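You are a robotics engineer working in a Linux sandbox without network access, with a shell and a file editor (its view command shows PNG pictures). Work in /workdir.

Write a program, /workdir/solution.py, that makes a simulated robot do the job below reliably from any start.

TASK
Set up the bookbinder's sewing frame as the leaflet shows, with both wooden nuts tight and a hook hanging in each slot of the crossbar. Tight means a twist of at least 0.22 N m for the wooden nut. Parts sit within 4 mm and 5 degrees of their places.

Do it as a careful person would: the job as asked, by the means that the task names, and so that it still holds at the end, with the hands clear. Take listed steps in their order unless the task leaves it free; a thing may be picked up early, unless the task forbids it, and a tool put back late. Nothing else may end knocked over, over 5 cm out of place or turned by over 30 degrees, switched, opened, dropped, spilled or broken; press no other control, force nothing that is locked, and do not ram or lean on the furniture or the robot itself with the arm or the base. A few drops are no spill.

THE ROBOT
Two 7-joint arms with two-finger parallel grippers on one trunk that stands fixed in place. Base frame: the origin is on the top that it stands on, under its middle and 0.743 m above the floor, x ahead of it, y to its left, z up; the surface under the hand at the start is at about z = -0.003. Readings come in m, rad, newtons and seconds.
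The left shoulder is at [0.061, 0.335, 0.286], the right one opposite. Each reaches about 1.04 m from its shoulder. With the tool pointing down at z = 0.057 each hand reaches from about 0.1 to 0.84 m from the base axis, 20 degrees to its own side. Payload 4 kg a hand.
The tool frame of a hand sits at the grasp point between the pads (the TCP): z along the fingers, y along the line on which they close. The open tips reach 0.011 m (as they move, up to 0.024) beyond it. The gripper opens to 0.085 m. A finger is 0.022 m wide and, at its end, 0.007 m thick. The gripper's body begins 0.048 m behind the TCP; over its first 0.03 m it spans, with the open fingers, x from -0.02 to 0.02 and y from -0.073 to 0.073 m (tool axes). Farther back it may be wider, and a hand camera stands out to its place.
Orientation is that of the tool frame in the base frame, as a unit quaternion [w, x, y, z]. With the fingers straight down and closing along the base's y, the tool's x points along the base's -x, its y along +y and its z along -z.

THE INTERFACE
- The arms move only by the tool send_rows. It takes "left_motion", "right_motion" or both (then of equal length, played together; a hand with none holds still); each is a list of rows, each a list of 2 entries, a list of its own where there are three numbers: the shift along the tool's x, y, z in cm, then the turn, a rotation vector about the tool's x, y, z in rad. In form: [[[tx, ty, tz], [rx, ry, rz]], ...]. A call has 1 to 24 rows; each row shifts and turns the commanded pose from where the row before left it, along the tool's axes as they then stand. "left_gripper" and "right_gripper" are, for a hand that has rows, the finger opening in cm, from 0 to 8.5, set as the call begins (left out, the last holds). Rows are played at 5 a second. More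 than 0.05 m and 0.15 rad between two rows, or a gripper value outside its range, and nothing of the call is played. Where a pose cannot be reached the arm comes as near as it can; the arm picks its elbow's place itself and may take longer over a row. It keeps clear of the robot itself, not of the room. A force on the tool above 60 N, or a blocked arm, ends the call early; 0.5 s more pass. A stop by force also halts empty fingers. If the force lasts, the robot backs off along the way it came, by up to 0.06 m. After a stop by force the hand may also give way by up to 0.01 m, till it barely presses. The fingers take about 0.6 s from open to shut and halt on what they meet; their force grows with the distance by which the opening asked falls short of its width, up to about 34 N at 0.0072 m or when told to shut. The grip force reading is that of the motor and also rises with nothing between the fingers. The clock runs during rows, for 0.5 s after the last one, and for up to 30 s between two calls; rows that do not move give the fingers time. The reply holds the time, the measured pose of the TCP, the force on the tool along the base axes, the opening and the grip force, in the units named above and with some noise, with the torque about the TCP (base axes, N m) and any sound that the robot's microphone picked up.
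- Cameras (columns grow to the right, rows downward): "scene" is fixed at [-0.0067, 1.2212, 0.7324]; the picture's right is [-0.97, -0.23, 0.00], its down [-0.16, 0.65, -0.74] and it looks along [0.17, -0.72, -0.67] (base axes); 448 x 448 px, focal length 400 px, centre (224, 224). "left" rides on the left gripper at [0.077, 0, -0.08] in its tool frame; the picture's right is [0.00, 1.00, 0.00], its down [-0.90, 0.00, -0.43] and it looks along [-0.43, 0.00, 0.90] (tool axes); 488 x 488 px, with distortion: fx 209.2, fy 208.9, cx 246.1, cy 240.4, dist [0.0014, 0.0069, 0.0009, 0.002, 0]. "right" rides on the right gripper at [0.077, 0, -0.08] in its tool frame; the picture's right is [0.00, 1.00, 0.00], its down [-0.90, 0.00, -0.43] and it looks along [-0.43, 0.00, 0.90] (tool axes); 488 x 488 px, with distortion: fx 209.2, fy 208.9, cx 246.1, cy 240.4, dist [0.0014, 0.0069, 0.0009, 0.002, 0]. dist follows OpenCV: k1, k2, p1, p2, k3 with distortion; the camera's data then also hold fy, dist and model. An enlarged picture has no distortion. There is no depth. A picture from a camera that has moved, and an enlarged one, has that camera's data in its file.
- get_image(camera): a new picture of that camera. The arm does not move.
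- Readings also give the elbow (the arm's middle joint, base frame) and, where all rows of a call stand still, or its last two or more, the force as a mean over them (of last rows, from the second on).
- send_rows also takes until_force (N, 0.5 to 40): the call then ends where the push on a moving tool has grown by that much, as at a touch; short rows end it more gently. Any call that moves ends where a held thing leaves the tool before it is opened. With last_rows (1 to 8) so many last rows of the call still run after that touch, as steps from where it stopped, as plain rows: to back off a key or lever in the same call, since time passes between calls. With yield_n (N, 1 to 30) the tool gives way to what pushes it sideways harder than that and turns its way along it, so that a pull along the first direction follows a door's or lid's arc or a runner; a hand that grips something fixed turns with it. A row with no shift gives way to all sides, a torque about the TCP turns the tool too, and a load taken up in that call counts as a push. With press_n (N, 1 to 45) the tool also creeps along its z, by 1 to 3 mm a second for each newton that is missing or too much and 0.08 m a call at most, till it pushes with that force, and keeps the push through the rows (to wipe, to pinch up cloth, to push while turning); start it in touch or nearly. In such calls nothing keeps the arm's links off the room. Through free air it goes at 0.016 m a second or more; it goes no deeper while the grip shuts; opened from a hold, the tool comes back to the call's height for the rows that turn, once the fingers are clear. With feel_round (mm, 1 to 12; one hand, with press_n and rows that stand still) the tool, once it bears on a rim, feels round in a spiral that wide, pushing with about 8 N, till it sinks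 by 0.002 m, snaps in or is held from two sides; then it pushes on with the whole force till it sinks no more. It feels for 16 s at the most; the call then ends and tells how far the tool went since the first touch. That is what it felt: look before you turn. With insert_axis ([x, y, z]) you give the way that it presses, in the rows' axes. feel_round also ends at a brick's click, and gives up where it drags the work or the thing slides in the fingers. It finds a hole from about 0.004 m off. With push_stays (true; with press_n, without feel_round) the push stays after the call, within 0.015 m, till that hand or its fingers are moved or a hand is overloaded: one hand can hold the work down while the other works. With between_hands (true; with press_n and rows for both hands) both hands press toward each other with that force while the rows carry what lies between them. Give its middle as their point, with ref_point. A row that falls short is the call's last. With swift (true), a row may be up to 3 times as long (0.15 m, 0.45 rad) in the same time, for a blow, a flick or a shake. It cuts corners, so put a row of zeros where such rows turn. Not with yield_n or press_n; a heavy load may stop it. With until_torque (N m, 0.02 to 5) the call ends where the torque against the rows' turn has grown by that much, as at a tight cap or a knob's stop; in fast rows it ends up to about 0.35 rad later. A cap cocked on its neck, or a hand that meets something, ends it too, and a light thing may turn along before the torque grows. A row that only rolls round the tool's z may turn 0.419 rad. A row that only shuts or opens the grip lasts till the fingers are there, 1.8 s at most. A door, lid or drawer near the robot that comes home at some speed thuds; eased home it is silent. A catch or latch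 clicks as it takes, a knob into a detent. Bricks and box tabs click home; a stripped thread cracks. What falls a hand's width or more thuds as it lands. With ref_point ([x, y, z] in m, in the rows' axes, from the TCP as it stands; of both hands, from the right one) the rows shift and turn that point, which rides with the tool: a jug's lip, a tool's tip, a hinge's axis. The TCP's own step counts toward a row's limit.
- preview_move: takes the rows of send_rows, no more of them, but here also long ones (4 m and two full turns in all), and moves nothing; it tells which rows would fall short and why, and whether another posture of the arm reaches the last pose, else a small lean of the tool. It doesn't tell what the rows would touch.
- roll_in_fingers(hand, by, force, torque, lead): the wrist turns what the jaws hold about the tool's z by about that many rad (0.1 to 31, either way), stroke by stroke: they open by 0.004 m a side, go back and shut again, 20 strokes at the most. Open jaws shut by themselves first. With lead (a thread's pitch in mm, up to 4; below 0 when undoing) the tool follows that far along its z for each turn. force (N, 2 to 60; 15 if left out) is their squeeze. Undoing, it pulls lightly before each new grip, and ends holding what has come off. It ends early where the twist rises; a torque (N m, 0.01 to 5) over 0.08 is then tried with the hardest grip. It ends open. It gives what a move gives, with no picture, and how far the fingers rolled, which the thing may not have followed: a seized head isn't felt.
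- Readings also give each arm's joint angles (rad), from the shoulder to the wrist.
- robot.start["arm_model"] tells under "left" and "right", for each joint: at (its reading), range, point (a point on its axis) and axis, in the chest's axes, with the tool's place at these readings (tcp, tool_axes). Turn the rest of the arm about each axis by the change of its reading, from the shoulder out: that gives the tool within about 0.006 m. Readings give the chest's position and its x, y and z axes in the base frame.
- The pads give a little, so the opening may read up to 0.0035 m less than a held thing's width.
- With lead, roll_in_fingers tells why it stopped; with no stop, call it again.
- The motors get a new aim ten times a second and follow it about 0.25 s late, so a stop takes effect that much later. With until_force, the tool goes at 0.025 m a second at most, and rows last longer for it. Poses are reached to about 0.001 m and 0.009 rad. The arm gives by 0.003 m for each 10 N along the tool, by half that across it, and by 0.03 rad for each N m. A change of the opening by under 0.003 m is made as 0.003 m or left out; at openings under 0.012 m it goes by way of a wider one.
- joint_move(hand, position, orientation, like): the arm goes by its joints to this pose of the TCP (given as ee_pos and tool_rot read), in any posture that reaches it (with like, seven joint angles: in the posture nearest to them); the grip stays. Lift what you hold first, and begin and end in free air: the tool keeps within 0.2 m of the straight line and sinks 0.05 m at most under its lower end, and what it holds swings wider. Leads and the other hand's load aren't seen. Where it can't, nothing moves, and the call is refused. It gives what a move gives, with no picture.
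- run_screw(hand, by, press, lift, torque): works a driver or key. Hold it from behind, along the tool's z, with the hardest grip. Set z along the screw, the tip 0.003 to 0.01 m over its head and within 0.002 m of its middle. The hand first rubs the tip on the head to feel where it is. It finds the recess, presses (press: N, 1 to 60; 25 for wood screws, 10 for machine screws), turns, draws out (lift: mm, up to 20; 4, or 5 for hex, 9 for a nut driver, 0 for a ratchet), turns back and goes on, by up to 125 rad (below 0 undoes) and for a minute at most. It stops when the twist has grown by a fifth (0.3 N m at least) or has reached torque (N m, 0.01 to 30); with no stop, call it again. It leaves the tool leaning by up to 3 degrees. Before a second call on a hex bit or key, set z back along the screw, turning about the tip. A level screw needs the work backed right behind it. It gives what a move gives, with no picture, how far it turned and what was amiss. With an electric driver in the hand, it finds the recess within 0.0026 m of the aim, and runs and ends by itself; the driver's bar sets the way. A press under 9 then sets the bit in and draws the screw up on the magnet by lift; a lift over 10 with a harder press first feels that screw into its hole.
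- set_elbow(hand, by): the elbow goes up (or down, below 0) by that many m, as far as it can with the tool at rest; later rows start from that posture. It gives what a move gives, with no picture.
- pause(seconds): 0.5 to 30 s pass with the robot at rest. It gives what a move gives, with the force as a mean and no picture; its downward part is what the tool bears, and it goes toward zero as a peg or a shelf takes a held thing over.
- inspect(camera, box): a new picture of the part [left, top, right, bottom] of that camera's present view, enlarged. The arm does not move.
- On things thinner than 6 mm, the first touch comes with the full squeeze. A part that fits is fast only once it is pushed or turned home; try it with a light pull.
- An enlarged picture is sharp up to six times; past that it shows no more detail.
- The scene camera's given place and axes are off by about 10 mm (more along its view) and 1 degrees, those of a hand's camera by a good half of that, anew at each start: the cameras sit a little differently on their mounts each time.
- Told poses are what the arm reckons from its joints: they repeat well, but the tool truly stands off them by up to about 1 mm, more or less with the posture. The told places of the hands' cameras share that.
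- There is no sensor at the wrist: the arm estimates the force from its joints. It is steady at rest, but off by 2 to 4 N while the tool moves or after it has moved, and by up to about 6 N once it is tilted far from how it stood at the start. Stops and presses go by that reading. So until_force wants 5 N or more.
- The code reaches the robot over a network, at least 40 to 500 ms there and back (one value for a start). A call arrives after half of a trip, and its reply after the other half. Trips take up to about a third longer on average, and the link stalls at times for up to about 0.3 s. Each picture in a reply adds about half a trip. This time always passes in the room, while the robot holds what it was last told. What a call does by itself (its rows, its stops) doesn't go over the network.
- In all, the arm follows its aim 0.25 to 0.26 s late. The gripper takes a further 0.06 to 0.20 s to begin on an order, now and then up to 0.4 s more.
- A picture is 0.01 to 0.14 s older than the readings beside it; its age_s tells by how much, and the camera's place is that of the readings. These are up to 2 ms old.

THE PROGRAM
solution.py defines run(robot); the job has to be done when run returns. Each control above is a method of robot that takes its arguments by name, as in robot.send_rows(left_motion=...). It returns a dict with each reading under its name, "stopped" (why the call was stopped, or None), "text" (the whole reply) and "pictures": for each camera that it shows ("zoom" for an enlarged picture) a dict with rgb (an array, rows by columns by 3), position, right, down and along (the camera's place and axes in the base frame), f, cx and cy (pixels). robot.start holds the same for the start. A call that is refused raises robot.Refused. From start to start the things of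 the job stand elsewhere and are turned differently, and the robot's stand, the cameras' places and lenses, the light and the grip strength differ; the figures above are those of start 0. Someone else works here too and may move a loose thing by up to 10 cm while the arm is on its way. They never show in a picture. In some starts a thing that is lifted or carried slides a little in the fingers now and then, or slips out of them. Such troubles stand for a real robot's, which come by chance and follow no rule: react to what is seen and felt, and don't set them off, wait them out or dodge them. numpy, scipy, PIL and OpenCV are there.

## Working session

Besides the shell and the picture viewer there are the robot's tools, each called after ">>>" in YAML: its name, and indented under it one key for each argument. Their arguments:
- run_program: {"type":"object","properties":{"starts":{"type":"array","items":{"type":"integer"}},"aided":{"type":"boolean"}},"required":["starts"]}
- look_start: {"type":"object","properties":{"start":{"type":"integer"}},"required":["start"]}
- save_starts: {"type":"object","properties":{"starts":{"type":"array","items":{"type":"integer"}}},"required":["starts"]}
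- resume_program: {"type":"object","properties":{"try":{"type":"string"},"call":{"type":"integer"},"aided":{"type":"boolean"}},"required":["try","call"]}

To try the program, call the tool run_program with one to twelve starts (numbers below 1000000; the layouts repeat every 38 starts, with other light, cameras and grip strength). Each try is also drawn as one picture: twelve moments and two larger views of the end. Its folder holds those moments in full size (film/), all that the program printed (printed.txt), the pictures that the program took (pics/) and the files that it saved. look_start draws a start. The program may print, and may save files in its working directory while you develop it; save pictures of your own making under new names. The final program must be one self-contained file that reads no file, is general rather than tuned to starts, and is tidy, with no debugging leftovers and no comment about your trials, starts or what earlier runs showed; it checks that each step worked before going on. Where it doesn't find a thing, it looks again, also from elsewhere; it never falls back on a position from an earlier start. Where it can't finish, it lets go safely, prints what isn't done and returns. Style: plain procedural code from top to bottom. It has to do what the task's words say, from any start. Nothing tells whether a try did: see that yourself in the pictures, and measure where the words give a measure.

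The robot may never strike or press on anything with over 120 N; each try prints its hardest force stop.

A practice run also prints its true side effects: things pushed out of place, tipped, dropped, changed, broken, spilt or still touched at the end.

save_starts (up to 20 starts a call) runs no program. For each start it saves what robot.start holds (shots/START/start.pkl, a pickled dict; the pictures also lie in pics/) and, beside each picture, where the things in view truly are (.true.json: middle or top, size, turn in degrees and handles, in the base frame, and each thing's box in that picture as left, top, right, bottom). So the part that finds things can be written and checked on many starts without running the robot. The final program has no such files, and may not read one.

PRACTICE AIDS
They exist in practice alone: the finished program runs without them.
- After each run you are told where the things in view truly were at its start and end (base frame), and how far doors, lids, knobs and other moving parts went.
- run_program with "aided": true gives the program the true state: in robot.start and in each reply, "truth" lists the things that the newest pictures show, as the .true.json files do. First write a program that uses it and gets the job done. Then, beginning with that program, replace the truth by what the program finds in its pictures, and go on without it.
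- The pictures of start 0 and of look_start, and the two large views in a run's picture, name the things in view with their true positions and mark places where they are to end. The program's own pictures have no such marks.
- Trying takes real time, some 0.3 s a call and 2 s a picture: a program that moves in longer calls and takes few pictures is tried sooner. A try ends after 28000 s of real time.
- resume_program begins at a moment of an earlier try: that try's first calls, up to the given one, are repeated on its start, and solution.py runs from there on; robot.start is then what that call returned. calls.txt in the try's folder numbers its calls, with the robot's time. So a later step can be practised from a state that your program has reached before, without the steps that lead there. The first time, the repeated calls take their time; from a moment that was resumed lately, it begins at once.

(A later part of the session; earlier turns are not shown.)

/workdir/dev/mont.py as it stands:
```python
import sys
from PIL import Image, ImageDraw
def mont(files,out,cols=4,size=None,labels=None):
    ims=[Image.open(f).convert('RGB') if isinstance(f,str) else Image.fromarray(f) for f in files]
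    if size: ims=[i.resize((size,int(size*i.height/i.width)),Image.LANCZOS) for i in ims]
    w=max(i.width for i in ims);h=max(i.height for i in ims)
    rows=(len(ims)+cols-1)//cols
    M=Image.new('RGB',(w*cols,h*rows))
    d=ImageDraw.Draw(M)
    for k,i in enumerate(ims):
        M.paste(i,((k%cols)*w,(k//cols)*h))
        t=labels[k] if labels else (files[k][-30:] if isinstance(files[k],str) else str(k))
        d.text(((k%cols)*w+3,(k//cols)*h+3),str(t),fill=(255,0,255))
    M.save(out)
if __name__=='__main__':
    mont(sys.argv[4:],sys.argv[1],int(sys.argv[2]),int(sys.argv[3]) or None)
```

View /tmp/a.png

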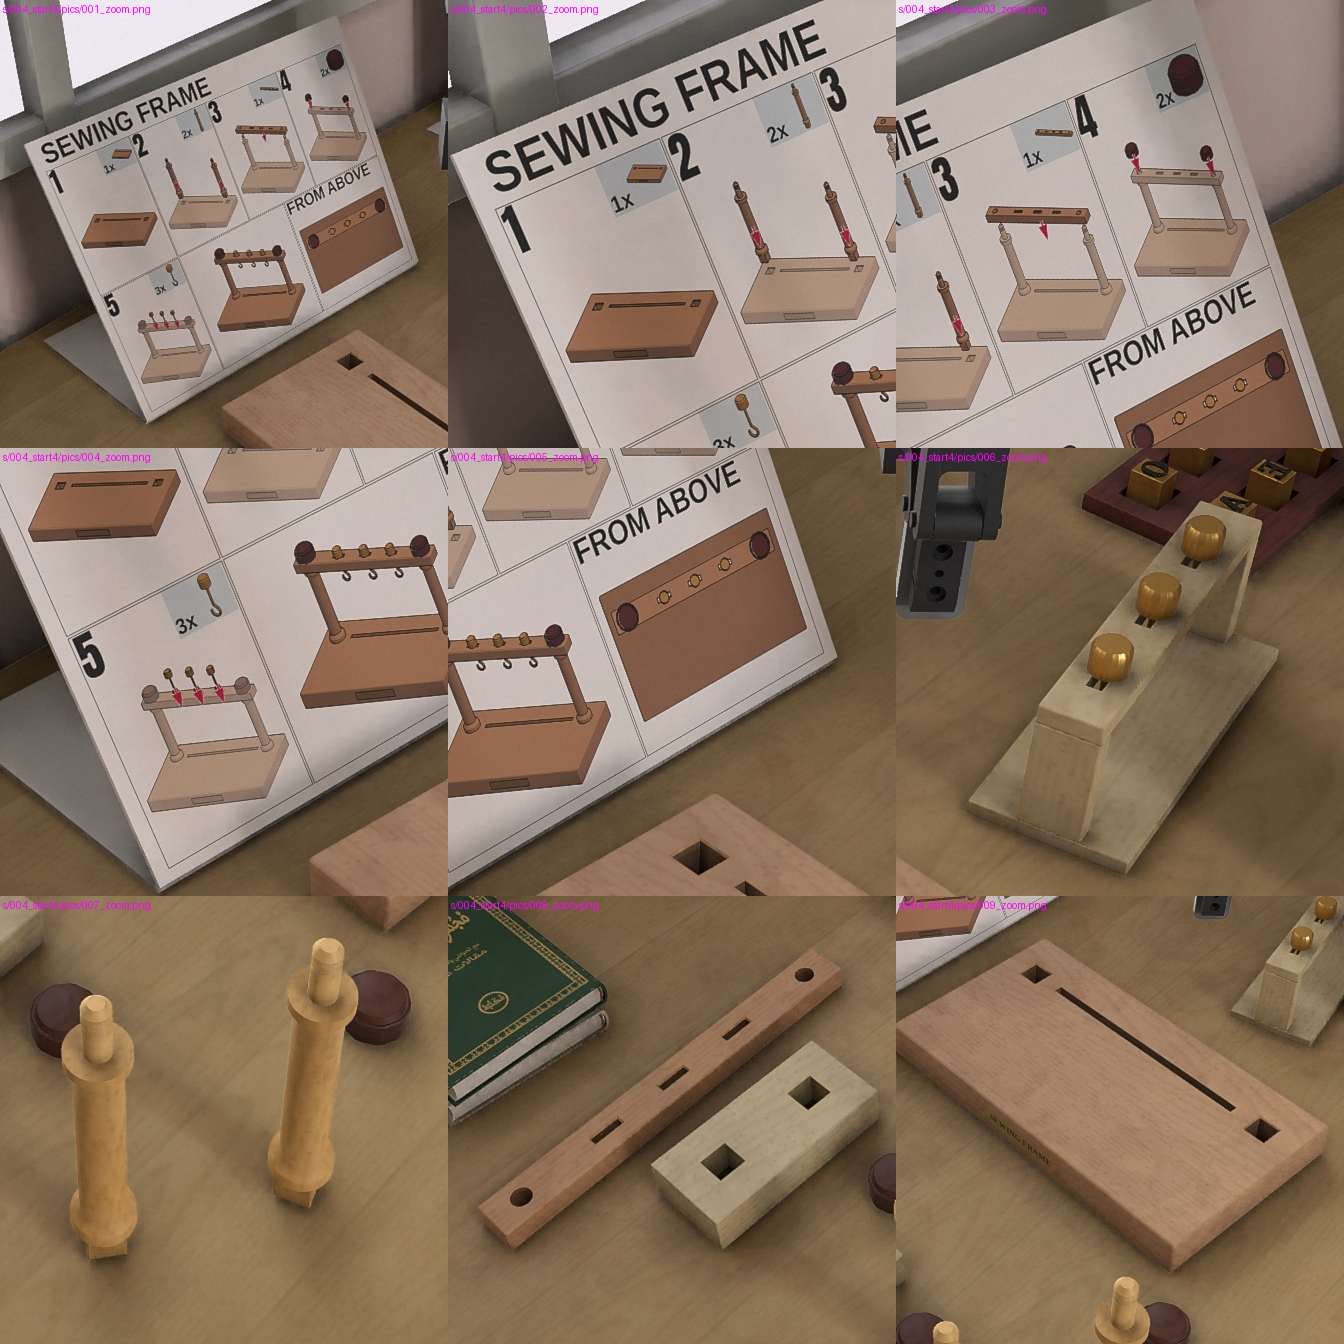

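```bash
cd /workdir; cat > dev/plib.py <<'E'
import numpy as np, os, sys, time, pickle
from scipy.spatial.transform import Rotation as Rot
np.set_printoptions(precision=4,suppress=True,linewidth=160)
def Rq(q): return Rot.from_quat([q[1],q[2],q[3],q[0]]).as_matrix()
def down(yaw,tilt=0,roll=0):
    return Rot.from_euler('z',yaw).as_matrix()@np.diag([-1.,1,-1])@Rot.from_euler('YX',[tilt,roll]).as_matrix()
class P:
    def __init__(s,robot): s.r=robot; s.st=robot.start; s.truth=robot.start.get('truth'); s.n=0
    def pose(s,h): return np.array(s.st[h+'_ee_pos']),Rq(s.st[h+'_tool_rot'])
    def up(s,r):
        if 'left_ee_pos' in r: s.st=r
        if r.get('truth'): s.truth=r['truth']
        return r
    def rep(s,h,tag=''):
        r=s.st
        extra=[l for l in r['text'].split('\n') if not l.startswith(('left_','right_','chest','time'))]
        print(tag,'t',r['time'],'p',r[h+'_ee_pos'],'q',r[h+'_tool_rot'],'F',r[h+'_force'],'M',r[h+'_moment'],'w',r[h+'_grip_width'],'ff',r[h+'_finger_force'],'J',r[h+'_joint angles'],r['stopped'],extra)
    def go(s,h,p,R=None,step=0.04,grip=None,tag='',quiet=False,still=0,**kw):
        p=np.array(p,float);p0,R0=s.pose(h)
        if R is None: R=R0
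        rv=Rot.from_matrix(R0.T@R).as_rotvec()
        n=max(1,int(np.ceil(max(np.linalg.norm(p-p0)/step,np.linalg.norm(rv)/0.14))))
        rows=[];Rc=R0
        for i in range(n):
            rows.append([list(Rc.T@(p-p0)/n*100),list(rv/n)]);Rc=Rc@Rot.from_rotvec(rv/n).as_matrix()
        rows+=[[[0,0,0],[0,0,0]]]*still
        if grip is not None: kw[h+'_gripper']=grip*100
        for i in range(0,len(rows),24):
            s.up(s.r.send_rows(**{h+'_motion':rows[i:i+24]},**kw))
            if s.st['stopped']: break
        p1,R1=s.pose(h)
        if not quiet: s.rep(h,tag+' err %s %s'%((p1-p)*1000,Rot.from_matrix(R1@R.T).as_rotvec()))
        return s.st
    def grip(s,h,w,n=5):
        s.up(s.r.send_rows(**{h+'_motion':[[[0,0,0],[0,0,0]]]*n,h+'_gripper':w*100})); s.rep(h,'grip')
    def img(s,c): return s.up(s.r.get_image(camera=c))['pictures'][c]
    def zoom(s,c,pt,half):
        if c=='scene':
            k=s.r.start['pictures']['scene']; d=np.array(pt)-k['position']; v=np.array([d@k['right'],d@k['down'],d@k['along']]); N=448
        else:
            k=s.r.start['pictures'][c]; p,R=s.pose(c); d=R.T@(np.array(pt)-p)-[0.077,0,-0.08]
            v=np.array([d[1],d@[-.9018,0,-.4322],d@[-.4322,0,.9018]]); N=488
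        u=k['f']*v[:2]/v[2]+[k['cx'],k['cy']]; r=max(k['f']*half/v[2],N/12)
        u=np.clip(u,r,N-r)
        return s.up(s.r.inspect(camera=c,box=[float(u[0]-r),float(u[1]-r),float(u[0]+r),float(u[1]+r)]))['pictures']['zoom']
    def look(s,h,target,dist,yaw,tilt=0,roll=0,**kw):
        R=down(yaw,tilt,roll); a=R@[-.4322,0,.9018]
        return s.go(h,np.array(target)-a*dist-R@[0.077,0,-0.08],R,**kw)
    def T(s,name): return [t for t in s.truth if t['name']==name]
    def show(s,*names):
        for t in s.truth:
            if t['name'] in names: print('   T',t['name'],t['centre'],t['yaw'],t['tilt'],t['foot_top_z'])
E
cat > solution.py <<'E'
import sys; sys.path.insert(0,'/workdir/dev')
from plib import *
def run(robot):
    b=P(robot); h='left'
    bed=np.array(b.T('sewing frame bed')[0]['centre'])
    for yaw,tilt,roll in ((0,0,0),(0.8,0,0),(-0.8,0,0),(0,0.45,0),(0,-.3,0),(0.3,0.2,0.4),(-1.5,0.3,0)):
        b.look(h,bed,0.48,yaw,tilt,roll); b.img(h); b.zoom(h,bed,0.22)
    b.go(h,[.4,.5,.35],down(0)); b.go(h,[.4,.5,.35],down(0)); b.go(h,[.4,.5,.35],down(0)); b.go(h,[.4,.5,.35],down(0))
    b.go(h,[.4,.5,.351],down(0)); b.go(h,[.401,.5,.351],down(0));b.go(h,[.4,.5,.351],down(0))
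    up=b.T('frame upright')[0]['centre']
    b.look(h,up,0.40,0.9,-0.6); b.img(h); b.zoom(h,up,0.13); b.zoom(h,[up[0],up[1],0.02],0.03); b.zoom(h,[up[0],up[1],0.2],0.03)
    print(robot.preview_move(left_motion=[[[0,0,0],[0,0,3.0]],[[-100,0,0],[0,0,0]]]))
E
```

```text
(no output)
```

>>> run_program:
  starts: [4]
  aided: true

```text
start 4: the program ran to its end; ended at 42 s after 34 calls; force stops 0; side effects: none; picture: runs/005_start4/film.png
truly, at the start (base frame, m): sewing frame bed middle [0.451, 0.342, 0.015], turned 133.0 degrees; frame upright middle [0.463, 0.722, 0.11], turned 68.0 degrees; frame upright middle [0.571, 0.758, 0.11], turned -169.0 degrees; crossbar middle [0.782, 0.538, 0.007], turned 51.0 degrees; tape hook middle [0.255, 0.205, 0.057], turned -122.0 degrees; tape hook middle [0.224, 0.155, 0.057], turned -122.0 degrees; tape hook middle [0.193, 0.104, 0.057], turned -122.0 degrees; wooden nut middle [0.412, 0.606, 0.01], turned -13.0 degrees; wooden nut middle [0.601, 0.622, 0.01], turned 80.0 degrees; hook stand middle [0.224, 0.155, 0.037], turned -122.0 degrees; leaflet middle [0.649, 0.044, 0.136], turned -135.0 degrees; letter o type middle [0.18, -0.05, 0.013], turned -131.0 degrees; letter a type middle [0.142, -0.017, 0.013], turned -131.0 degrees; letter p type middle [0.151, -0.084, 0.013], turned -131.0 degrees; letter e type middle [0.113, -0.051, 0.013], turned -131.0 degrees; letter r type middle [0.121, -0.118, 0.013], turned -131.0 degrees
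truly, at the end (base frame, m): sewing frame bed middle [0.451, 0.342, 0.015], turned 133.0 degrees; frame upright middle [0.463, 0.722, 0.11], turned 68.0 degrees; frame upright middle [0.571, 0.758, 0.11], turned -169.0 degrees; crossbar middle [0.782, 0.538, 0.007], turned 51.0 degrees; tape hook middle [0.255, 0.205, 0.057], turned -122.0 degrees; tape hook middle [0.224, 0.155, 0.057], turned -122.0 degrees; tape hook middle [0.193, 0.104, 0.057], turned -122.0 degrees; wooden nut middle [0.412, 0.606, 0.01], turned -13.0 degrees; wooden nut middle [0.601, 0.622, 0.01], turned 80.0 degrees; hook stand middle [0.224, 0.155, 0.037], turned -122.0 degrees; leaflet middle [0.649, 0.044, 0.136], turned -135.0 degrees; letter o type middle [0.18, -0.05, 0.013], turned -131.0 degrees; letter a type middle [0.142, -0.017, 0.013], turned -131.0 degrees; letter p type middle [0.151, -0.084, 0.013], turned -131.0 degrees; letter r type middle [0.121, -0.118, 0.013], turned -131.0 degrees; type case middle [0.102, -0.101, 0.002], turned -131.0 degrees
hort by 0.918 m and 0.0 rad; no clear posture reaches the last pose from here; it does with the tool turned by [-0.454, -0.07, -0.244] rad about the base axes)', 'truth': [{'name': 'sewing frame bed', 'centre': [0.451, 0.342, 0.015], 'size': [0.365, 0.204, 0.036], 'yaw': 133.0, 'tilt': 0, 'foot_top_z': [-0.004, 0.033]}, {'name': 'frame upright', 'centre': [0.463, 0.722, 0.11], 'size': [0.036, 0.036, 0.228], 'yaw': 68.0, 'tilt': 0, 'foot_top_z': [-0.004, 0.224]}, {'name': 'frame upright', 'centre': [0.571, 0.758, 0.11], 'size': [0.036, 0.036, 0.228], 'yaw': -169.0, 'tilt': 0, 'foot_top_z': [-0.004, 0.224]}, {'name': 'crossbar', 'centre': [0.782, 0.538, 0.007], 'size': [0.343, 0.036, 0.021], 'yaw': 51.0, 'tilt': 0, 'foot_top_z':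 [-0.004, 0.018]}, {'name': 'tape hook', 'centre': [0.255, 0.205, 0.057], 'size': [0.022, 0.02, 0.074], 'yaw': -122.0, 'tilt': 0, 'foot_top_z': [0.02, 0.094]}, {'name': 'tape hook', 'centre': [0.224, 0.155, 0.057], 'size': [0.022, 0.02, 0.074], 'yaw': -122.0, 'tilt': 0, 'foot_top_z': [0.02, 0.094]}, {'name': 'tape hook', 'centre': [0.193, 0.104, 0.057], 'size': [0.022, 0.02, 0.074], 'yaw': -122.0, 'tilt': 0, 'foot_top_z': [0.02, 0.094]}, {'name': 'wooden nut', 'centre': [0.412, 0.606, 0.01], 'size': [0.043, 0.043, 0.027], 'yaw': -13.0, 'tilt': 0, 'foot_top_z': [-0.004, 0.023]}, {'name': 'wooden nut', 'centre': [0.601, 0.622, 0.01], 'size': [0.043, 0.043, 0.027], 'yaw': 80.0, 'tilt': 0, 'foot_top_z': [-0.004, 0.023]}, {'name': 'hook stand', 'centre': [0.224, 0.155, 0.037], 'size': [0.204, 0.086, 0.082], 'yaw': -122.0, 'tilt': 0, 'foot_top_z': [-0.004, 0.078]}, {'name': 'leaflet', 'centre': [0.649, 0.044, 0.136], 'size': [0.442, 0.203, 0.279], 'yaw': -135.0, 'tilt': 0, 'foot_top_z': [-0.004, 0.276]}, {'name': 'letter o type', 'centre': [0.18, -0.05, 0.013], 'size': [0.016, 0.02, 0.023], 'yaw': -131.0, 'tilt': 0, 'foot_top_z': [0.002, 0.025]}, {'name': 'letter a type', 'centre': [0.142, -0.017, 0.013], 'size': [0.018, 0.02, 0.023], 'yaw': -131.0, 'tilt': 0, 'foot_top_z': [0.002, 0.025]}, {'name': 'letter p type', 'centre': [0.151, -0.084, 0.013], 'size': [0.015, 0.02, 0.023], 'yaw': -131.0, 'tilt': 0, 'foot_top_z': [0.002, 0.025]}, {'name': 'letter e type', 'centre': [0.113, -0.051, 0.013], 'size': [0.015, 0.02, 0.023], 'yaw': -131.0, 'tilt': 0, 'foot_top_z': [0.002, 0.025]}, {'name': 'letter r type', 'centre': [0.121, -0.118, 0.013], 'size': [0.017, 0.02, 0.023], 'yaw': -131.0, 'tilt': 0, 'foot_top_z': [0.002, 0.025]}], 'pictures': {}}
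```

```bash
cd /workdir; cut -c1-420 runs/005_start4/printed.txt; cat runs/005_start4/pics/003*.json; cd runs/005_start4/pics; python3 /workdir/dev/mont.py /tmp/a.png 4 0 $(ls *.png | grep -v ^000 | sed -n '1p;2p;3p;7p;9p;11p;13p;14p;15p;16p;17p;18p')
```

```text
 err [-0.044  0.3   -0.064] [ 0.    -0.002  0.004] t 2.5 p [0.3205, 0.3423, 0.3678] q [0.001, -0.002, 1.0, 0.0] F [1.0, -0.7, -1.2] M [0.25, 0.08, -0.05] w 0.0853 ff 0.1 J [-0.234, -0.124, -0.154, 1.775, -0.019, 1.487, -3.063] None ["left joints allow a turn about the tool's z of: [6.283, 0.0]"]
 err [-0.2104 -0.2166 -0.164 ] [ 0.0018  0.0008 -0.0033] t 6.5 p [0.3599, 0.2482, 0.3677] q [0.0, -0.388, 0.922, 0.001] F [-0.6, -1.5, -2.8] M [0.3, -0.06, 0.0] w 0.0853 ff 0.0 J [-1.946, -0.857, -0.942, 1.646, -0.726, 1.976, -3.061] None ["left joints allow a turn about the tool's z of: [6.283, 0.0]"]
 err [-0.0104  0.0166 -0.264 ] [-0.0003  0.0045 -0.0056] t 10.8 p [0.3601, 0.4356, 0.3676] q [-0.002, 0.392, 0.92, -0.001] F [0.5, -2.5, -1.6] M [0.33, -0.08, -0.05] w 0.0853 ff 0.0 J [-2.238, -0.22, -1.58, 1.623, -0.218, 1.522, -1.667] None ["left joints allow a turn about the tool's z of: [4.887, -2.094]"]
 err [-16.115   12.7     -2.0792] [-0.0258 -0.0548 -0.0947] t 14.9 p [0.4709, 0.3547, 0.3874] q [-0.196, 0.049, 0.979, -0.002] F [-0.7, -1.0, -1.7] M [0.1, 0.03, -0.23] w 0.0853 ff 0.1 J [-3.061, -0.555, -2.794, 0.939, -0.077, 2.054, -2.812] None ['left hand out of reach, approached as far as the arm can: row 7 (row 7: joint 1, 6 at its end (1 is at the shoulder); short by 0.02 m and 0.122 rad)', "left joints allow a
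 err [ 0.0078  1.8    -1.7515] [-0.0047 -0.0073 -0.0088] t 18.5 p [0.2221, 0.3438, 0.3118] q [0.153, 0.004, 0.988, -0.003] F [-0.6, -1.7, -1.3] M [0.38, -0.16, 0.19] w 0.0853 ff 0.1 J [-3.06, 0.621, -2.951, 2.255, 0.082, 1.194, -3.061] None ["left joints allow a turn about the tool's z of: [5.411, 0.0]"]
 err [-0.6325 -0.8721  1.0517] [0.0108 0.0018 0.0108] t 21.5 p [0.3493, 0.4537, 0.3605] q [-0.066, -0.171, 0.961, -0.205] F [-2.4, -2.6, 0.1] M [0.22, -0.32, 0.25] w 0.0853 ff 0.0 J [-3.054, -0.405, -1.922, 1.515, -0.513, 1.901, -2.372] None ["left joints allow a turn about the tool's z of: [5.411, -0.873]"]
 err [-0.4604 -0.9    -0.4562] [-0.0019  0.0042 -0.0044] t 26.2 p [0.4491, 0.3614, 0.3902] q [-0.11, 0.676, 0.722, 0.1] F [-1.2, -1.2, -2.6] M [0.2, 0.1, -0.08] w 0.0853 ff 0.1 J [-2.447, -0.284, -2.307, 1.381, 0.089, 1.557, -1.518] None ["left joints allow a turn about the tool's z of: [4.712, -2.094]"]
 err [-0.9  0.4 -0.3] [-0.004 -0.006  0.008] t 30.2 p [0.3991, 0.5004, 0.3497] q [0.003, -0.004, 1.0, -0.002] F [-2.1, -1.2, -0.5] M [0.18, -0.23, -0.05] w 0.0853 ff 0.0 J [-2.808, -0.312, -1.974, 1.524, -0.295, 1.494, -2.311] None ["left joints allow a turn about the tool's z of: [5.411, -1.396]"]
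 err [ 0.7  0.1 -0.6] [-0.002  0.006 -0.006] t 31.3 p [0.4007, 0.5001, 0.3494] q [-0.003, 0.003, 1.0, -0.001] F [-0.4, -2.6, -2.1] M [0.37, -0.08, -0.01] w 0.0853 ff 0.1 J [-2.817, -0.325, -1.979, 1.51, -0.295, 1.506, -2.299] None ["left joints allow a turn about the tool's z of: [5.411, -1.396]"]
 err [ 0.1 -0.3  0.9] [ 0.004 -0.002  0.004] t 32.4 p [0.4001, 0.4997, 0.3509] q [0.001, -0.002, 1.0, 0.002] F [-1.1, -1.2, -1.3] M [0.2, -0.3, 0.07] w 0.0853 ff 0.0 J [-2.801, -0.318, -1.97, 1.515, -0.29, 1.499, -2.313] None ["left joints allow a turn about the tool's z of: [5.411, -1.396]"]
 err [-0.2 -0.4 -0.4] [ 0.004 -0.002  0.   ] t 33.4 p [0.3998, 0.4996, 0.3496] q [0.001, 0.0, 1.0, 0.002] F [-1.5, -2.9, -1.1] M [0.49, -0.31, 0.12] w 0.0853 ff 0.1 J [-2.8, -0.316, -1.97, 1.52, -0.29, 1.494, -2.309] None ["left joints allow a turn about the tool's z of: [5.411, -1.396]"]
 err [-0.1 -0.1 -0.3] [-0.006 -0.002  0.   ] t 34.4 p [0.3999, 0.4999, 0.3507] q [0.001, 0.0, 1.0, -0.003] F [-1.6, -1.0, -3.0] M [0.24, -0.4, 0.08] w 0.0853 ff 0.0 J [-2.812, -0.319, -1.972, 1.513, -0.298, 1.504, -2.3] None ["left joints allow a turn about the tool's z of: [5.411, -1.396]"]
 err [ 0.1  0.1 -0.2] [ 0.004 -0.002  0.   ] t 35.4 p [0.4011, 0.5001, 0.3508] q [0.001, 0.0, 1.0, 0.002] F [0.5, -1.5, -3.5] M [0.29, -0.04, 0.1] w 0.0853 ff 0.1 J [-2.801, -0.319, -1.969, 1.513, -0.293, 1.499, -2.307] None ["left joints allow a turn about the tool's z of: [5.411, -1.396]"]
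 err [ 0.   0.  -0.1] [-0.004  0.008  0.   ] t 36.5 p [0.4, 0.5, 0.3509] q [-0.004, 0.0, 1.0, -0.002] F [0.3, -1.5, -2.8] M [0.31, -0.02, 0.1] w 0.0853 ff 0.1 J [-2.817, -0.326, -1.972, 1.506, -0.3, 1.515, -2.297] None ["left joints allow a turn about the tool's z of: [5.411, -1.396]"]
 err [0.5192 0.5495 0.3497] [ 0.0003 -0.0083 -0.0065] t 39.5 p [0.3158, 0.5364, 0.2879] q [0.27, -0.413, 0.86, 0.126] F [-0.1, -2.1, -1.1] M [0.38, -0.06, 0.07] w 0.0853 ff 0.1 J [-1.745, -0.489, -0.749, 2.323, -0.632, 0.644, -2.677] None ["left joints allow a turn about the tool's z of: [6.283, -0.873]"]
{'stopped': None, 'text': 'left hand would fall short: row 2 (row 2: joint 4 at its end (1 is at the shoulder); short by 0.918 m and 0.0 rad; no clear posture reaches the last pose from here; it does with the tool turned by [-0.454, -0.07, -0.244] rad about the base axes)', 'left hand would fall short': 'row 2 (row 2: joint 4 at its end (1 is at the shoulder); short by 0.918 m and 0.0 rad; no clear posture reaches th
{"position": [0.2443, 0.3424, 0.4473], "right": [-0.0042, 1.0, -0.0006], "down": [0.9015, 0.0042, 0.4328], "along": [0.4328, 0.0014, -0.9015], "f": 531.5, "cx": 245.7, "cy": 245.0, "age_s": 0.045}
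```

View /tmp/a.png

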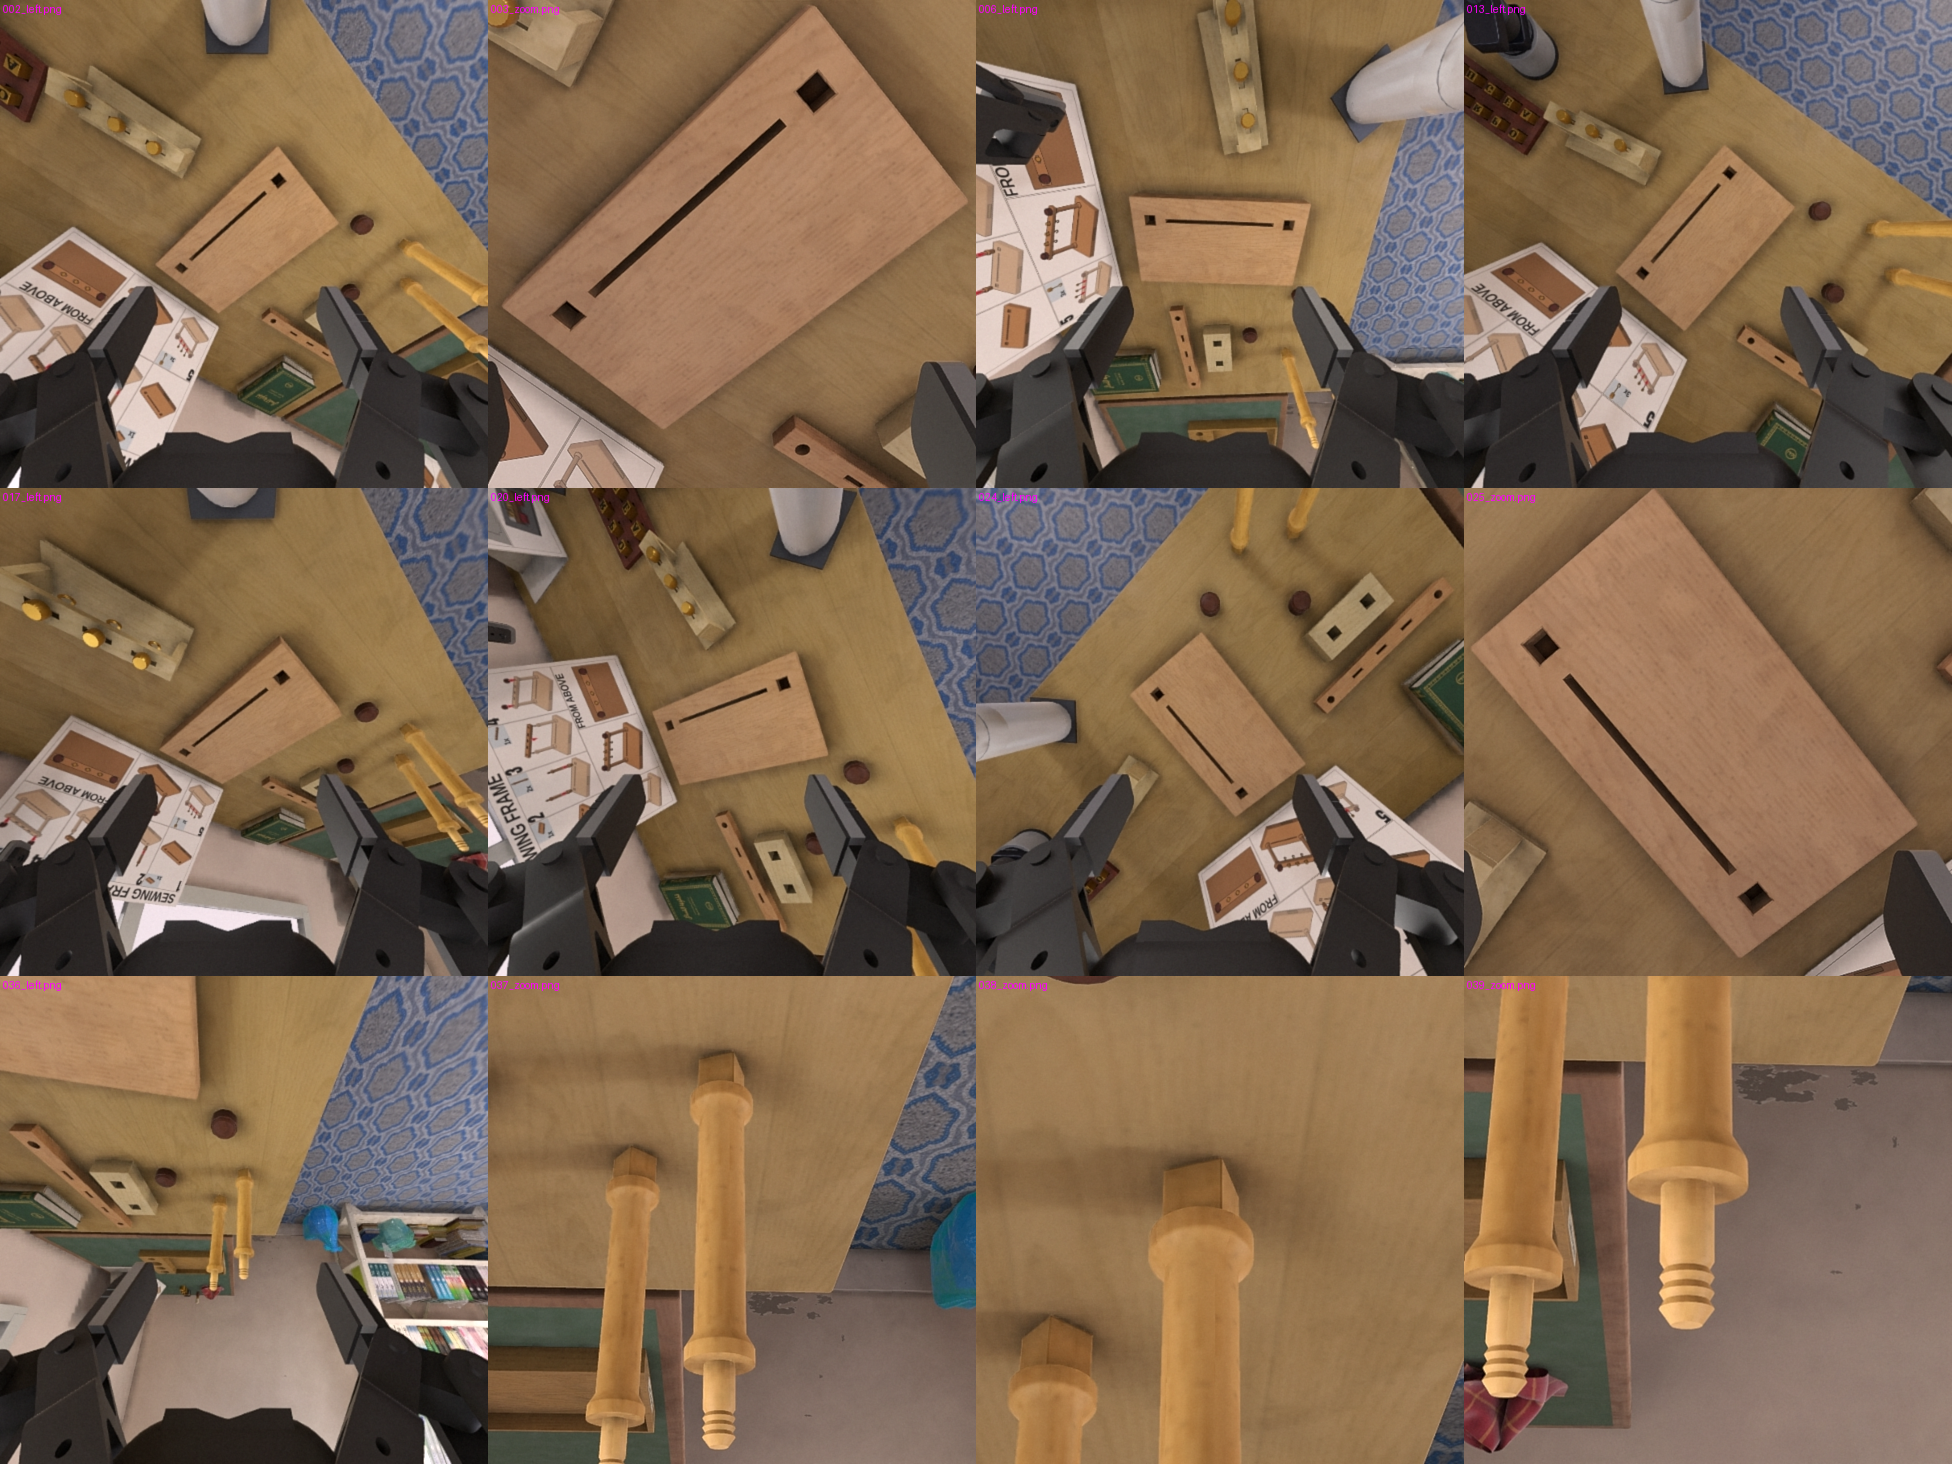

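```bash
cd /workdir; cat > solution.py <<'E'
import sys; sys.path.insert(0,'/workdir/dev')
from plib import *
def run(robot):
    b=P(robot); h='left'
    Z=[[0,0,0],[0,0,0]]
    def rows(m,tag,**kw):
        r=b.up(robot.send_rows(left_motion=m,**kw)); print(tag,r['time'],r['left_ee_pos'],r['left_tool_rot'],r['left_joint angles'],r['left_force'],r['left_moment'])
    b.go(h,[.4,.5,.40],down(-1.5),quiet=True)
    for i in range(3): rows([Z],'zero')
    for i in range(8): rows([[[0,0,0.05],[0,0,0]]],'dz .5')
    for i in range(4): rows([[[0,0,-0.05],[0,0,0]]],'dz -.5')
    for i in range(6): rows([[[0,0,0],[0.002,0,0]]],'rx')
    for i in range(6): rows([[[0,0,0],[-0.002,0,0]]],'-rx')
    for i in range(2): rows([[[0,0,3],[0,0,0]]],'dz30')
    for i in range(2): rows([[[0,0,-3],[0,0,0]]],'dz-30')
    for i in range(2): 
        r=robot.pause(seconds=1); print('pause',r['left_ee_pos'],r['left_tool_rot'],r['left_joint angles'],r['left_force'])
    bed=np.array(b.T('sewing frame bed')[0]['centre']); cb=np.array(b.T('crossbar')[0]['centre']); nut=b.T('wooden nut')[0]['centre']
    u=np.array([np.cos(np.radians(133)),np.sin(np.radians(133)),0]); v=np.array([-u[1],u[0],0])
    b.go(h,[.4,.4,.33],down(-1.5),quiet=True)
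    for s in (1,-1):
        hole=bed+s*u*.148+v*0.065+[0,0,.018]
        b.look(h,hole,0.25,-1.5,0,quiet=True); b.img(h); b.zoom(h,hole,0.02)
    b.go(h,[.5,.4,.33],down(-1.5),quiet=True)
    b.go(h,[.7,.5,.25],down(-2.5),quiet=True); b.img(h); b.zoom(h,cb,0.18)
    u=np.array([np.cos(np.radians(51)),np.sin(np.radians(51)),0])
    b.zoom(h,cb+u*.148,0.03); b.zoom(h,cb,0.03); b.zoom(h,cb-u*.148,0.03)
    b.go(h,[.5,.4,.33],down(-1.5),quiet=True)
    b.go(h,[.35,.48,.25],down(-.3),quiet=True)
    b.look(h,nut,0.26,0.0,-0.3,quiet=True); b.img(h); b.zoom(h,nut,0.03)
    b.go(h,[.35,.55,.40],down(-.3),quiet=True)
    h='right'; hk=b.T('tape hook')[1]['centre'] if b.T('tape hook') else [0.224, 0.155, 0.057]
    hk=[0.224, 0.155, 0.057]
    b.go(h,[.37,.06,.30],down(-3.0),quiet=True)
    b.look(h,hk,0.25,-3.6,-0.4); b.img(h); b.zoom(h,hk,0.11); b.zoom(h,hk,0.04)
    b.look(h,hk,0.25,-3.6,0.3); b.img(h); b.zoom(h,hk,0.11); b.zoom(h,hk,0.03)
E
```

```text
(no output)
```

>>> run_program:
  starts: [4]
  aided: true

```text
start 4: the program ran to its end; ended at 80 s after 63 calls; force stops 0; side effects: none; picture: runs/006_start4/film.png
truly, at the start (base frame, m): sewing frame bed middle [0.451, 0.342, 0.015], turned 133.0 degrees; frame upright middle [0.463, 0.722, 0.11], turned 68.0 degrees; frame upright middle [0.571, 0.758, 0.11], turned -169.0 degrees; crossbar middle [0.782, 0.538, 0.007], turned 51.0 degrees; tape hook middle [0.255, 0.205, 0.057], turned -122.0 degrees; tape hook middle [0.224, 0.155, 0.057], turned -122.0 degrees; tape hook middle [0.193, 0.104, 0.057], turned -122.0 degrees; wooden nut middle [0.412, 0.606, 0.01], turned -13.0 degrees; wooden nut middle [0.601, 0.622, 0.01], turned 80.0 degrees; hook stand middle [0.224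, 0.155, 0.037], turned -122.0 degrees; leaflet middle [0.649, 0.044, 0.136], turned -135.0 degrees; letter o type middle [0.18, -0.05, 0.013], turned -131.0 degrees; letter a type middle [0.142, -0.017, 0.013], turned -131.0 degrees; letter p type middle [0.151, -0.084, 0.013], turned -131.0 degrees; letter e type middle [0.113, -0.051, 0.013], turned -131.0 degrees; letter r type middle [0.121, -0.118, 0.013], turned -131.0 degrees
truly, at the end (base frame, m): sewing frame bed middle [0.451, 0.342, 0.015], turned 133.0 degrees; frame upright middle [0.463, 0.722, 0.11], turned 68.0 degrees; frame upright middle [0.571, 0.758, 0.11], turned -169.0 degrees; crossbar middle [0.782, 0.538, 0.007], turned 51.0 degrees; tape hook middle [0.255, 0.205, 0.057], turned -122.0 degrees; tape hook middle [0.224, 0.155, 0.057], turned -122.0 degrees; tape hook middle [0.193, 0.104, 0.057], turned -122.0 degrees; wooden nut middle [0.412, 0.606, 0.01], turned -13.0 degrees; wooden nut middle [0.601, 0.622, 0.01], turned 80.0 degrees; hook stand middle [0.224, 0.155, 0.037], turned -122.0 degrees; letter a type middle [0.142, -0.017, 0.013], turned -131.0 degrees; letter o type middle [0.18, -0.05, 0.013], turned -131.0 degrees; letter e type middle [0.113, -0.051, 0.013], turned -131.0 degrees; letter p type middle [0.151, -0.084, 0.013], turned -131.0 degrees; letter g type middle [0.083, -0.085, 0.013], turned -131.0 degrees; type case middle [0.102, -0.101, 0.002], turned -131.0 degrees
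, 0.681, 0.732, -0.004] [0.056, 0.176, 0.649, 1.403, -0.096, 1.607, -1.059] [0.9, -2.8, -2.1] [0.56, 0.06, -0.06]
-rx 26.0 [0.3995, 0.5, 0.3976] [-0.005, 0.682, 0.731, -0.004] [0.056, 0.176, 0.649, 1.403, -0.098, 1.607, -1.059] [1.0, -2.8, -2.0] [0.56, 0.06, -0.06]
-rx 27.1 [0.3994, 0.5, 0.3977] [-0.002, 0.682, 0.731, -0.001] [0.058, 0.169, 0.649, 1.412, -0.098, 1.599, -1.059] [0.9, -1.9, -2.7] [0.47, 0.08, -0.01]
-rx 28.1 [0.3994, 0.5, 0.3977] [-0.002, 0.682, 0.731, -0.001] [0.058, 0.169, 0.649, 1.412, -0.098, 1.599, -1.059] [1.0, -1.9, -2.6] [0.48, 0.09, -0.01]
-rx 29.1 [0.3994, 0.5, 0.3977] [-0.002, 0.682, 0.731, -0.001] [0.058, 0.169, 0.649, 1.412, -0.098, 1.599, -1.059] [0.9, -2.0, -2.6] [0.48, 0.09, -0.01]
-rx 30.2 [0.3994, 0.5, 0.3977] [-0.002, 0.682, 0.731, -0.001] [0.058, 0.169, 0.649, 1.412, -0.098, 1.599, -1.059] [0.9, -1.9, -2.6] [0.47, 0.08, -0.01]
-rx 31.2 [0.3994, 0.5, 0.3977] [-0.002, 0.681, 0.732, -0.001] [0.058, 0.169, 0.649, 1.412, -0.098, 1.599, -1.059] [0.9, -1.9, -2.6] [0.48, 0.08, -0.01]
dz30 32.3 [0.3996, 0.5002, 0.3675] [0.0, 0.681, 0.732, 0.0] [0.058, 0.168, 0.642, 1.508, -0.101, 1.499, -1.056] [-1.9, -1.9, 0.0] [0.36, -0.4, 0.18]
dz30 33.3 [0.3993, 0.5002, 0.3367] [0.0, 0.681, 0.732, 0.0] [0.054, 0.18, 0.637, 1.595, -0.108, 1.403, -1.049] [-0.6, -1.4, 0.1] [0.38, -0.11, 0.03]
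dz-30 34.4 [0.3998, 0.5001, 0.3682] [0.0, 0.682, 0.731, 0.002] [0.056, 0.164, 0.637, 1.508, -0.098, 1.497, -1.059] [-1.5, 0.2, -3.0] [0.17, -0.39, -0.12]
dz-30 35.4 [0.3995, 0.4996, 0.3979] [0.0, 0.682, 0.731, 0.001] [0.052, 0.162, 0.639, 1.415, -0.096, 1.592, -1.063] [1.0, -1.6, -3.3] [0.31, 0.13, -0.03]
pause [0.3994, 0.4997, 0.3977] [0.0, 0.682, 0.731, 0.001] [0.051, 0.164, 0.639, 1.415, -0.098, 1.592, -1.063] [1.0, -1.6, -3.3]
pause [0.3994, 0.4997, 0.3977] [0.0, 0.682, 0.731, 0.001] [0.051, 0.164, 0.639, 1.415, -0.096, 1.592, -1.063] [0.9, -1.5, -3.2]
 err [ 0.2605 -0.5796 -0.2769] [ 0.001   0.001  -0.0049] t 74.6 p [0.3007, 0.1167, 0.1786] q [-0.046, 0.954, -0.225, -0.194] F [-0.3, 0.4, 0.8] M [-0.29, -0.24, 0.01] w 0.0853 ff 0.1 J [1.203, 0.7, 0.623, 1.471, -0.766, 1.36, -0.848] None ["right joints allow a turn about the tool's z of: [2.443, -5.236]"]
 err [0.145  0.0055 0.2704] [-0.003  -0.0002  0.0049] t 78.2 p [0.2122, 0.1609, 0.2054] q [0.035, 0.963, -0.222, 0.146] F [0.5, 1.3, -0.8] M [-0.34, 0.03, 0.01] w 0.0853 ff 0.0 J [1.913, 0.749, 0.895, 1.374, -0.271, 1.271, -1.536] None ["right joints allow a turn about the tool's z of: [0.175, -5.236]"]
```

```bash
cd /workdir; head -22 runs/006_start4/printed.txt | cut -c1-130; cd runs/006_start4/pics; ls *.png | tr '\n' ' '; python3 /workdir/dev/mont.py /tmp/a.png 4 0 $(ls *zoom.png)
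```

```text
zero 3.9 [0.4002, 0.5002, 0.3994] [0.001, 0.682, 0.731, 0.002] [0.059, 0.164, 0.649, 1.41, -0.099, 1.597, -1.059] [-1.3, -1.7, -1.
zero 5.0 [0.4002, 0.5002, 0.3994] [0.001, 0.681, 0.732, 0.002] [0.059, 0.164, 0.649, 1.41, -0.099, 1.597, -1.059] [-1.3, -1.8, -1.
zero 6.0 [0.4002, 0.5002, 0.3994] [0.001, 0.682, 0.731, 0.002] [0.059, 0.164, 0.649, 1.41, -0.099, 1.597, -1.059] [-1.2, -1.8, -1.
dz .5 7.1 [0.4002, 0.5002, 0.3994] [0.001, 0.681, 0.732, 0.002] [0.059, 0.164, 0.649, 1.41, -0.099, 1.597, -1.059] [-1.3, -1.8, -1
dz .5 8.1 [0.4001, 0.5, 0.3984] [0.001, 0.682, 0.731, 0.002] [0.059, 0.164, 0.649, 1.414, -0.099, 1.593, -1.059] [-1.6, -1.2, 0.1]
dz .5 9.3 [0.4001, 0.5001, 0.3985] [0.001, 0.681, 0.732, 0.002] [0.059, 0.164, 0.649, 1.414, -0.099, 1.593, -1.059] [-1.6, -1.2, 0
dz .5 10.3 [0.4003, 0.5001, 0.3974] [0.001, 0.682, 0.731, 0.002] [0.059, 0.164, 0.649, 1.417, -0.099, 1.59, -1.059] [-0.8, -1.3, 0
dz .5 11.4 [0.4003, 0.5002, 0.3974] [0.001, 0.681, 0.732, 0.002] [0.059, 0.164, 0.649, 1.417, -0.099, 1.59, -1.059] [-0.8, -1.3, 0
dz .5 12.4 [0.4003, 0.5, 0.3963] [0.001, 0.682, 0.731, 0.002] [0.059, 0.164, 0.649, 1.419, -0.098, 1.587, -1.059] [-0.1, -1.8, 0.2
dz .5 13.5 [0.4003, 0.5, 0.3963] [0.001, 0.681, 0.732, 0.002] [0.059, 0.164, 0.649, 1.419, -0.098, 1.587, -1.059] [-0.1, -1.8, 0.3
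dz .5 14.6 [0.4001, 0.5002, 0.3954] [0.001, 0.682, 0.731, 0.002] [0.059, 0.164, 0.649, 1.422, -0.098, 1.583, -1.059] [0.2, -1.5, -
dz -.5 15.6 [0.4001, 0.5002, 0.3955] [0.001, 0.681, 0.732, 0.002] [0.059, 0.164, 0.649, 1.422, -0.098, 1.583, -1.059] [0.2, -1.5, 
dz -.5 16.6 [0.4001, 0.5002, 0.3965] [0.001, 0.681, 0.732, 0.002] [0.059, 0.164, 0.649, 1.419, -0.098, 1.587, -1.059] [-0.2, -1.3,
dz -.5 17.7 [0.4001, 0.5002, 0.3965] [0.001, 0.681, 0.732, 0.002] [0.059, 0.164, 0.649, 1.421, -0.098, 1.587, -1.059] [-0.3, -1.2,
dz -.5 18.7 [0.4001, 0.5003, 0.3975] [0.001, 0.681, 0.732, 0.002] [0.059, 0.164, 0.649, 1.417, -0.098, 1.59, -1.059] [-0.1, -1.8, 
rx 19.8 [0.4001, 0.5003, 0.3974] [0.001, 0.681, 0.732, 0.002] [0.059, 0.164, 0.649, 1.417, -0.098, 1.59, -1.059] [-0.2, -1.8, -1.7
rx 20.9 [0.4002, 0.5004, 0.3974] [-0.003, 0.681, 0.732, -0.001] [0.058, 0.171, 0.649, 1.408, -0.098, 1.599, -1.059] [0.6, -2.4, -1
rx 21.9 [0.4002, 0.5003, 0.3974] [-0.003, 0.682, 0.731, -0.001] [0.058, 0.171, 0.649, 1.41, -0.098, 1.599, -1.059] [0.6, -2.4, -1.
rx 22.9 [0.4002, 0.5003, 0.3974] [-0.003, 0.682, 0.731, -0.001] [0.058, 0.171, 0.649, 1.41, -0.098, 1.599, -1.059] [0.6, -2.5, -1.
rx 23.9 [0.4002, 0.5003, 0.3974] [-0.003, 0.682, 0.731, -0.001] [0.058, 0.171, 0.649, 1.41, -0.098, 1.599, -1.059] [0.6, -2.4, -1.
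rx 25.0 [0.3994, 0.5, 0.3978] [-0.005, 0.681, 0.732, -0.004] [0.056, 0.176, 0.649, 1.403, -0.096, 1.607, -1.059] [0.9, -2.8, -2.1]
-rx 26.0 [0.3995, 0.5, 0.3976] [-0.005, 0.682, 0.731, -0.004] [0.056, 0.176, 0.649, 1.403, -0.098, 1.607, -1.059] [1.0, -2.8, -2.0
000_left.png 000_right.png 000_scene.png 044_left.png 045_zoom.png 048_left.png 049_zoom.png 053_left.png 054_zoom.png 055_zoom.png 056_zoom.png 057_zoom.png 063_left.png 064_zoom.png 069_right.png 070_zoom.png 071_zoom.png 074_right.png 075_zoom.png 076_zoom.png 
```

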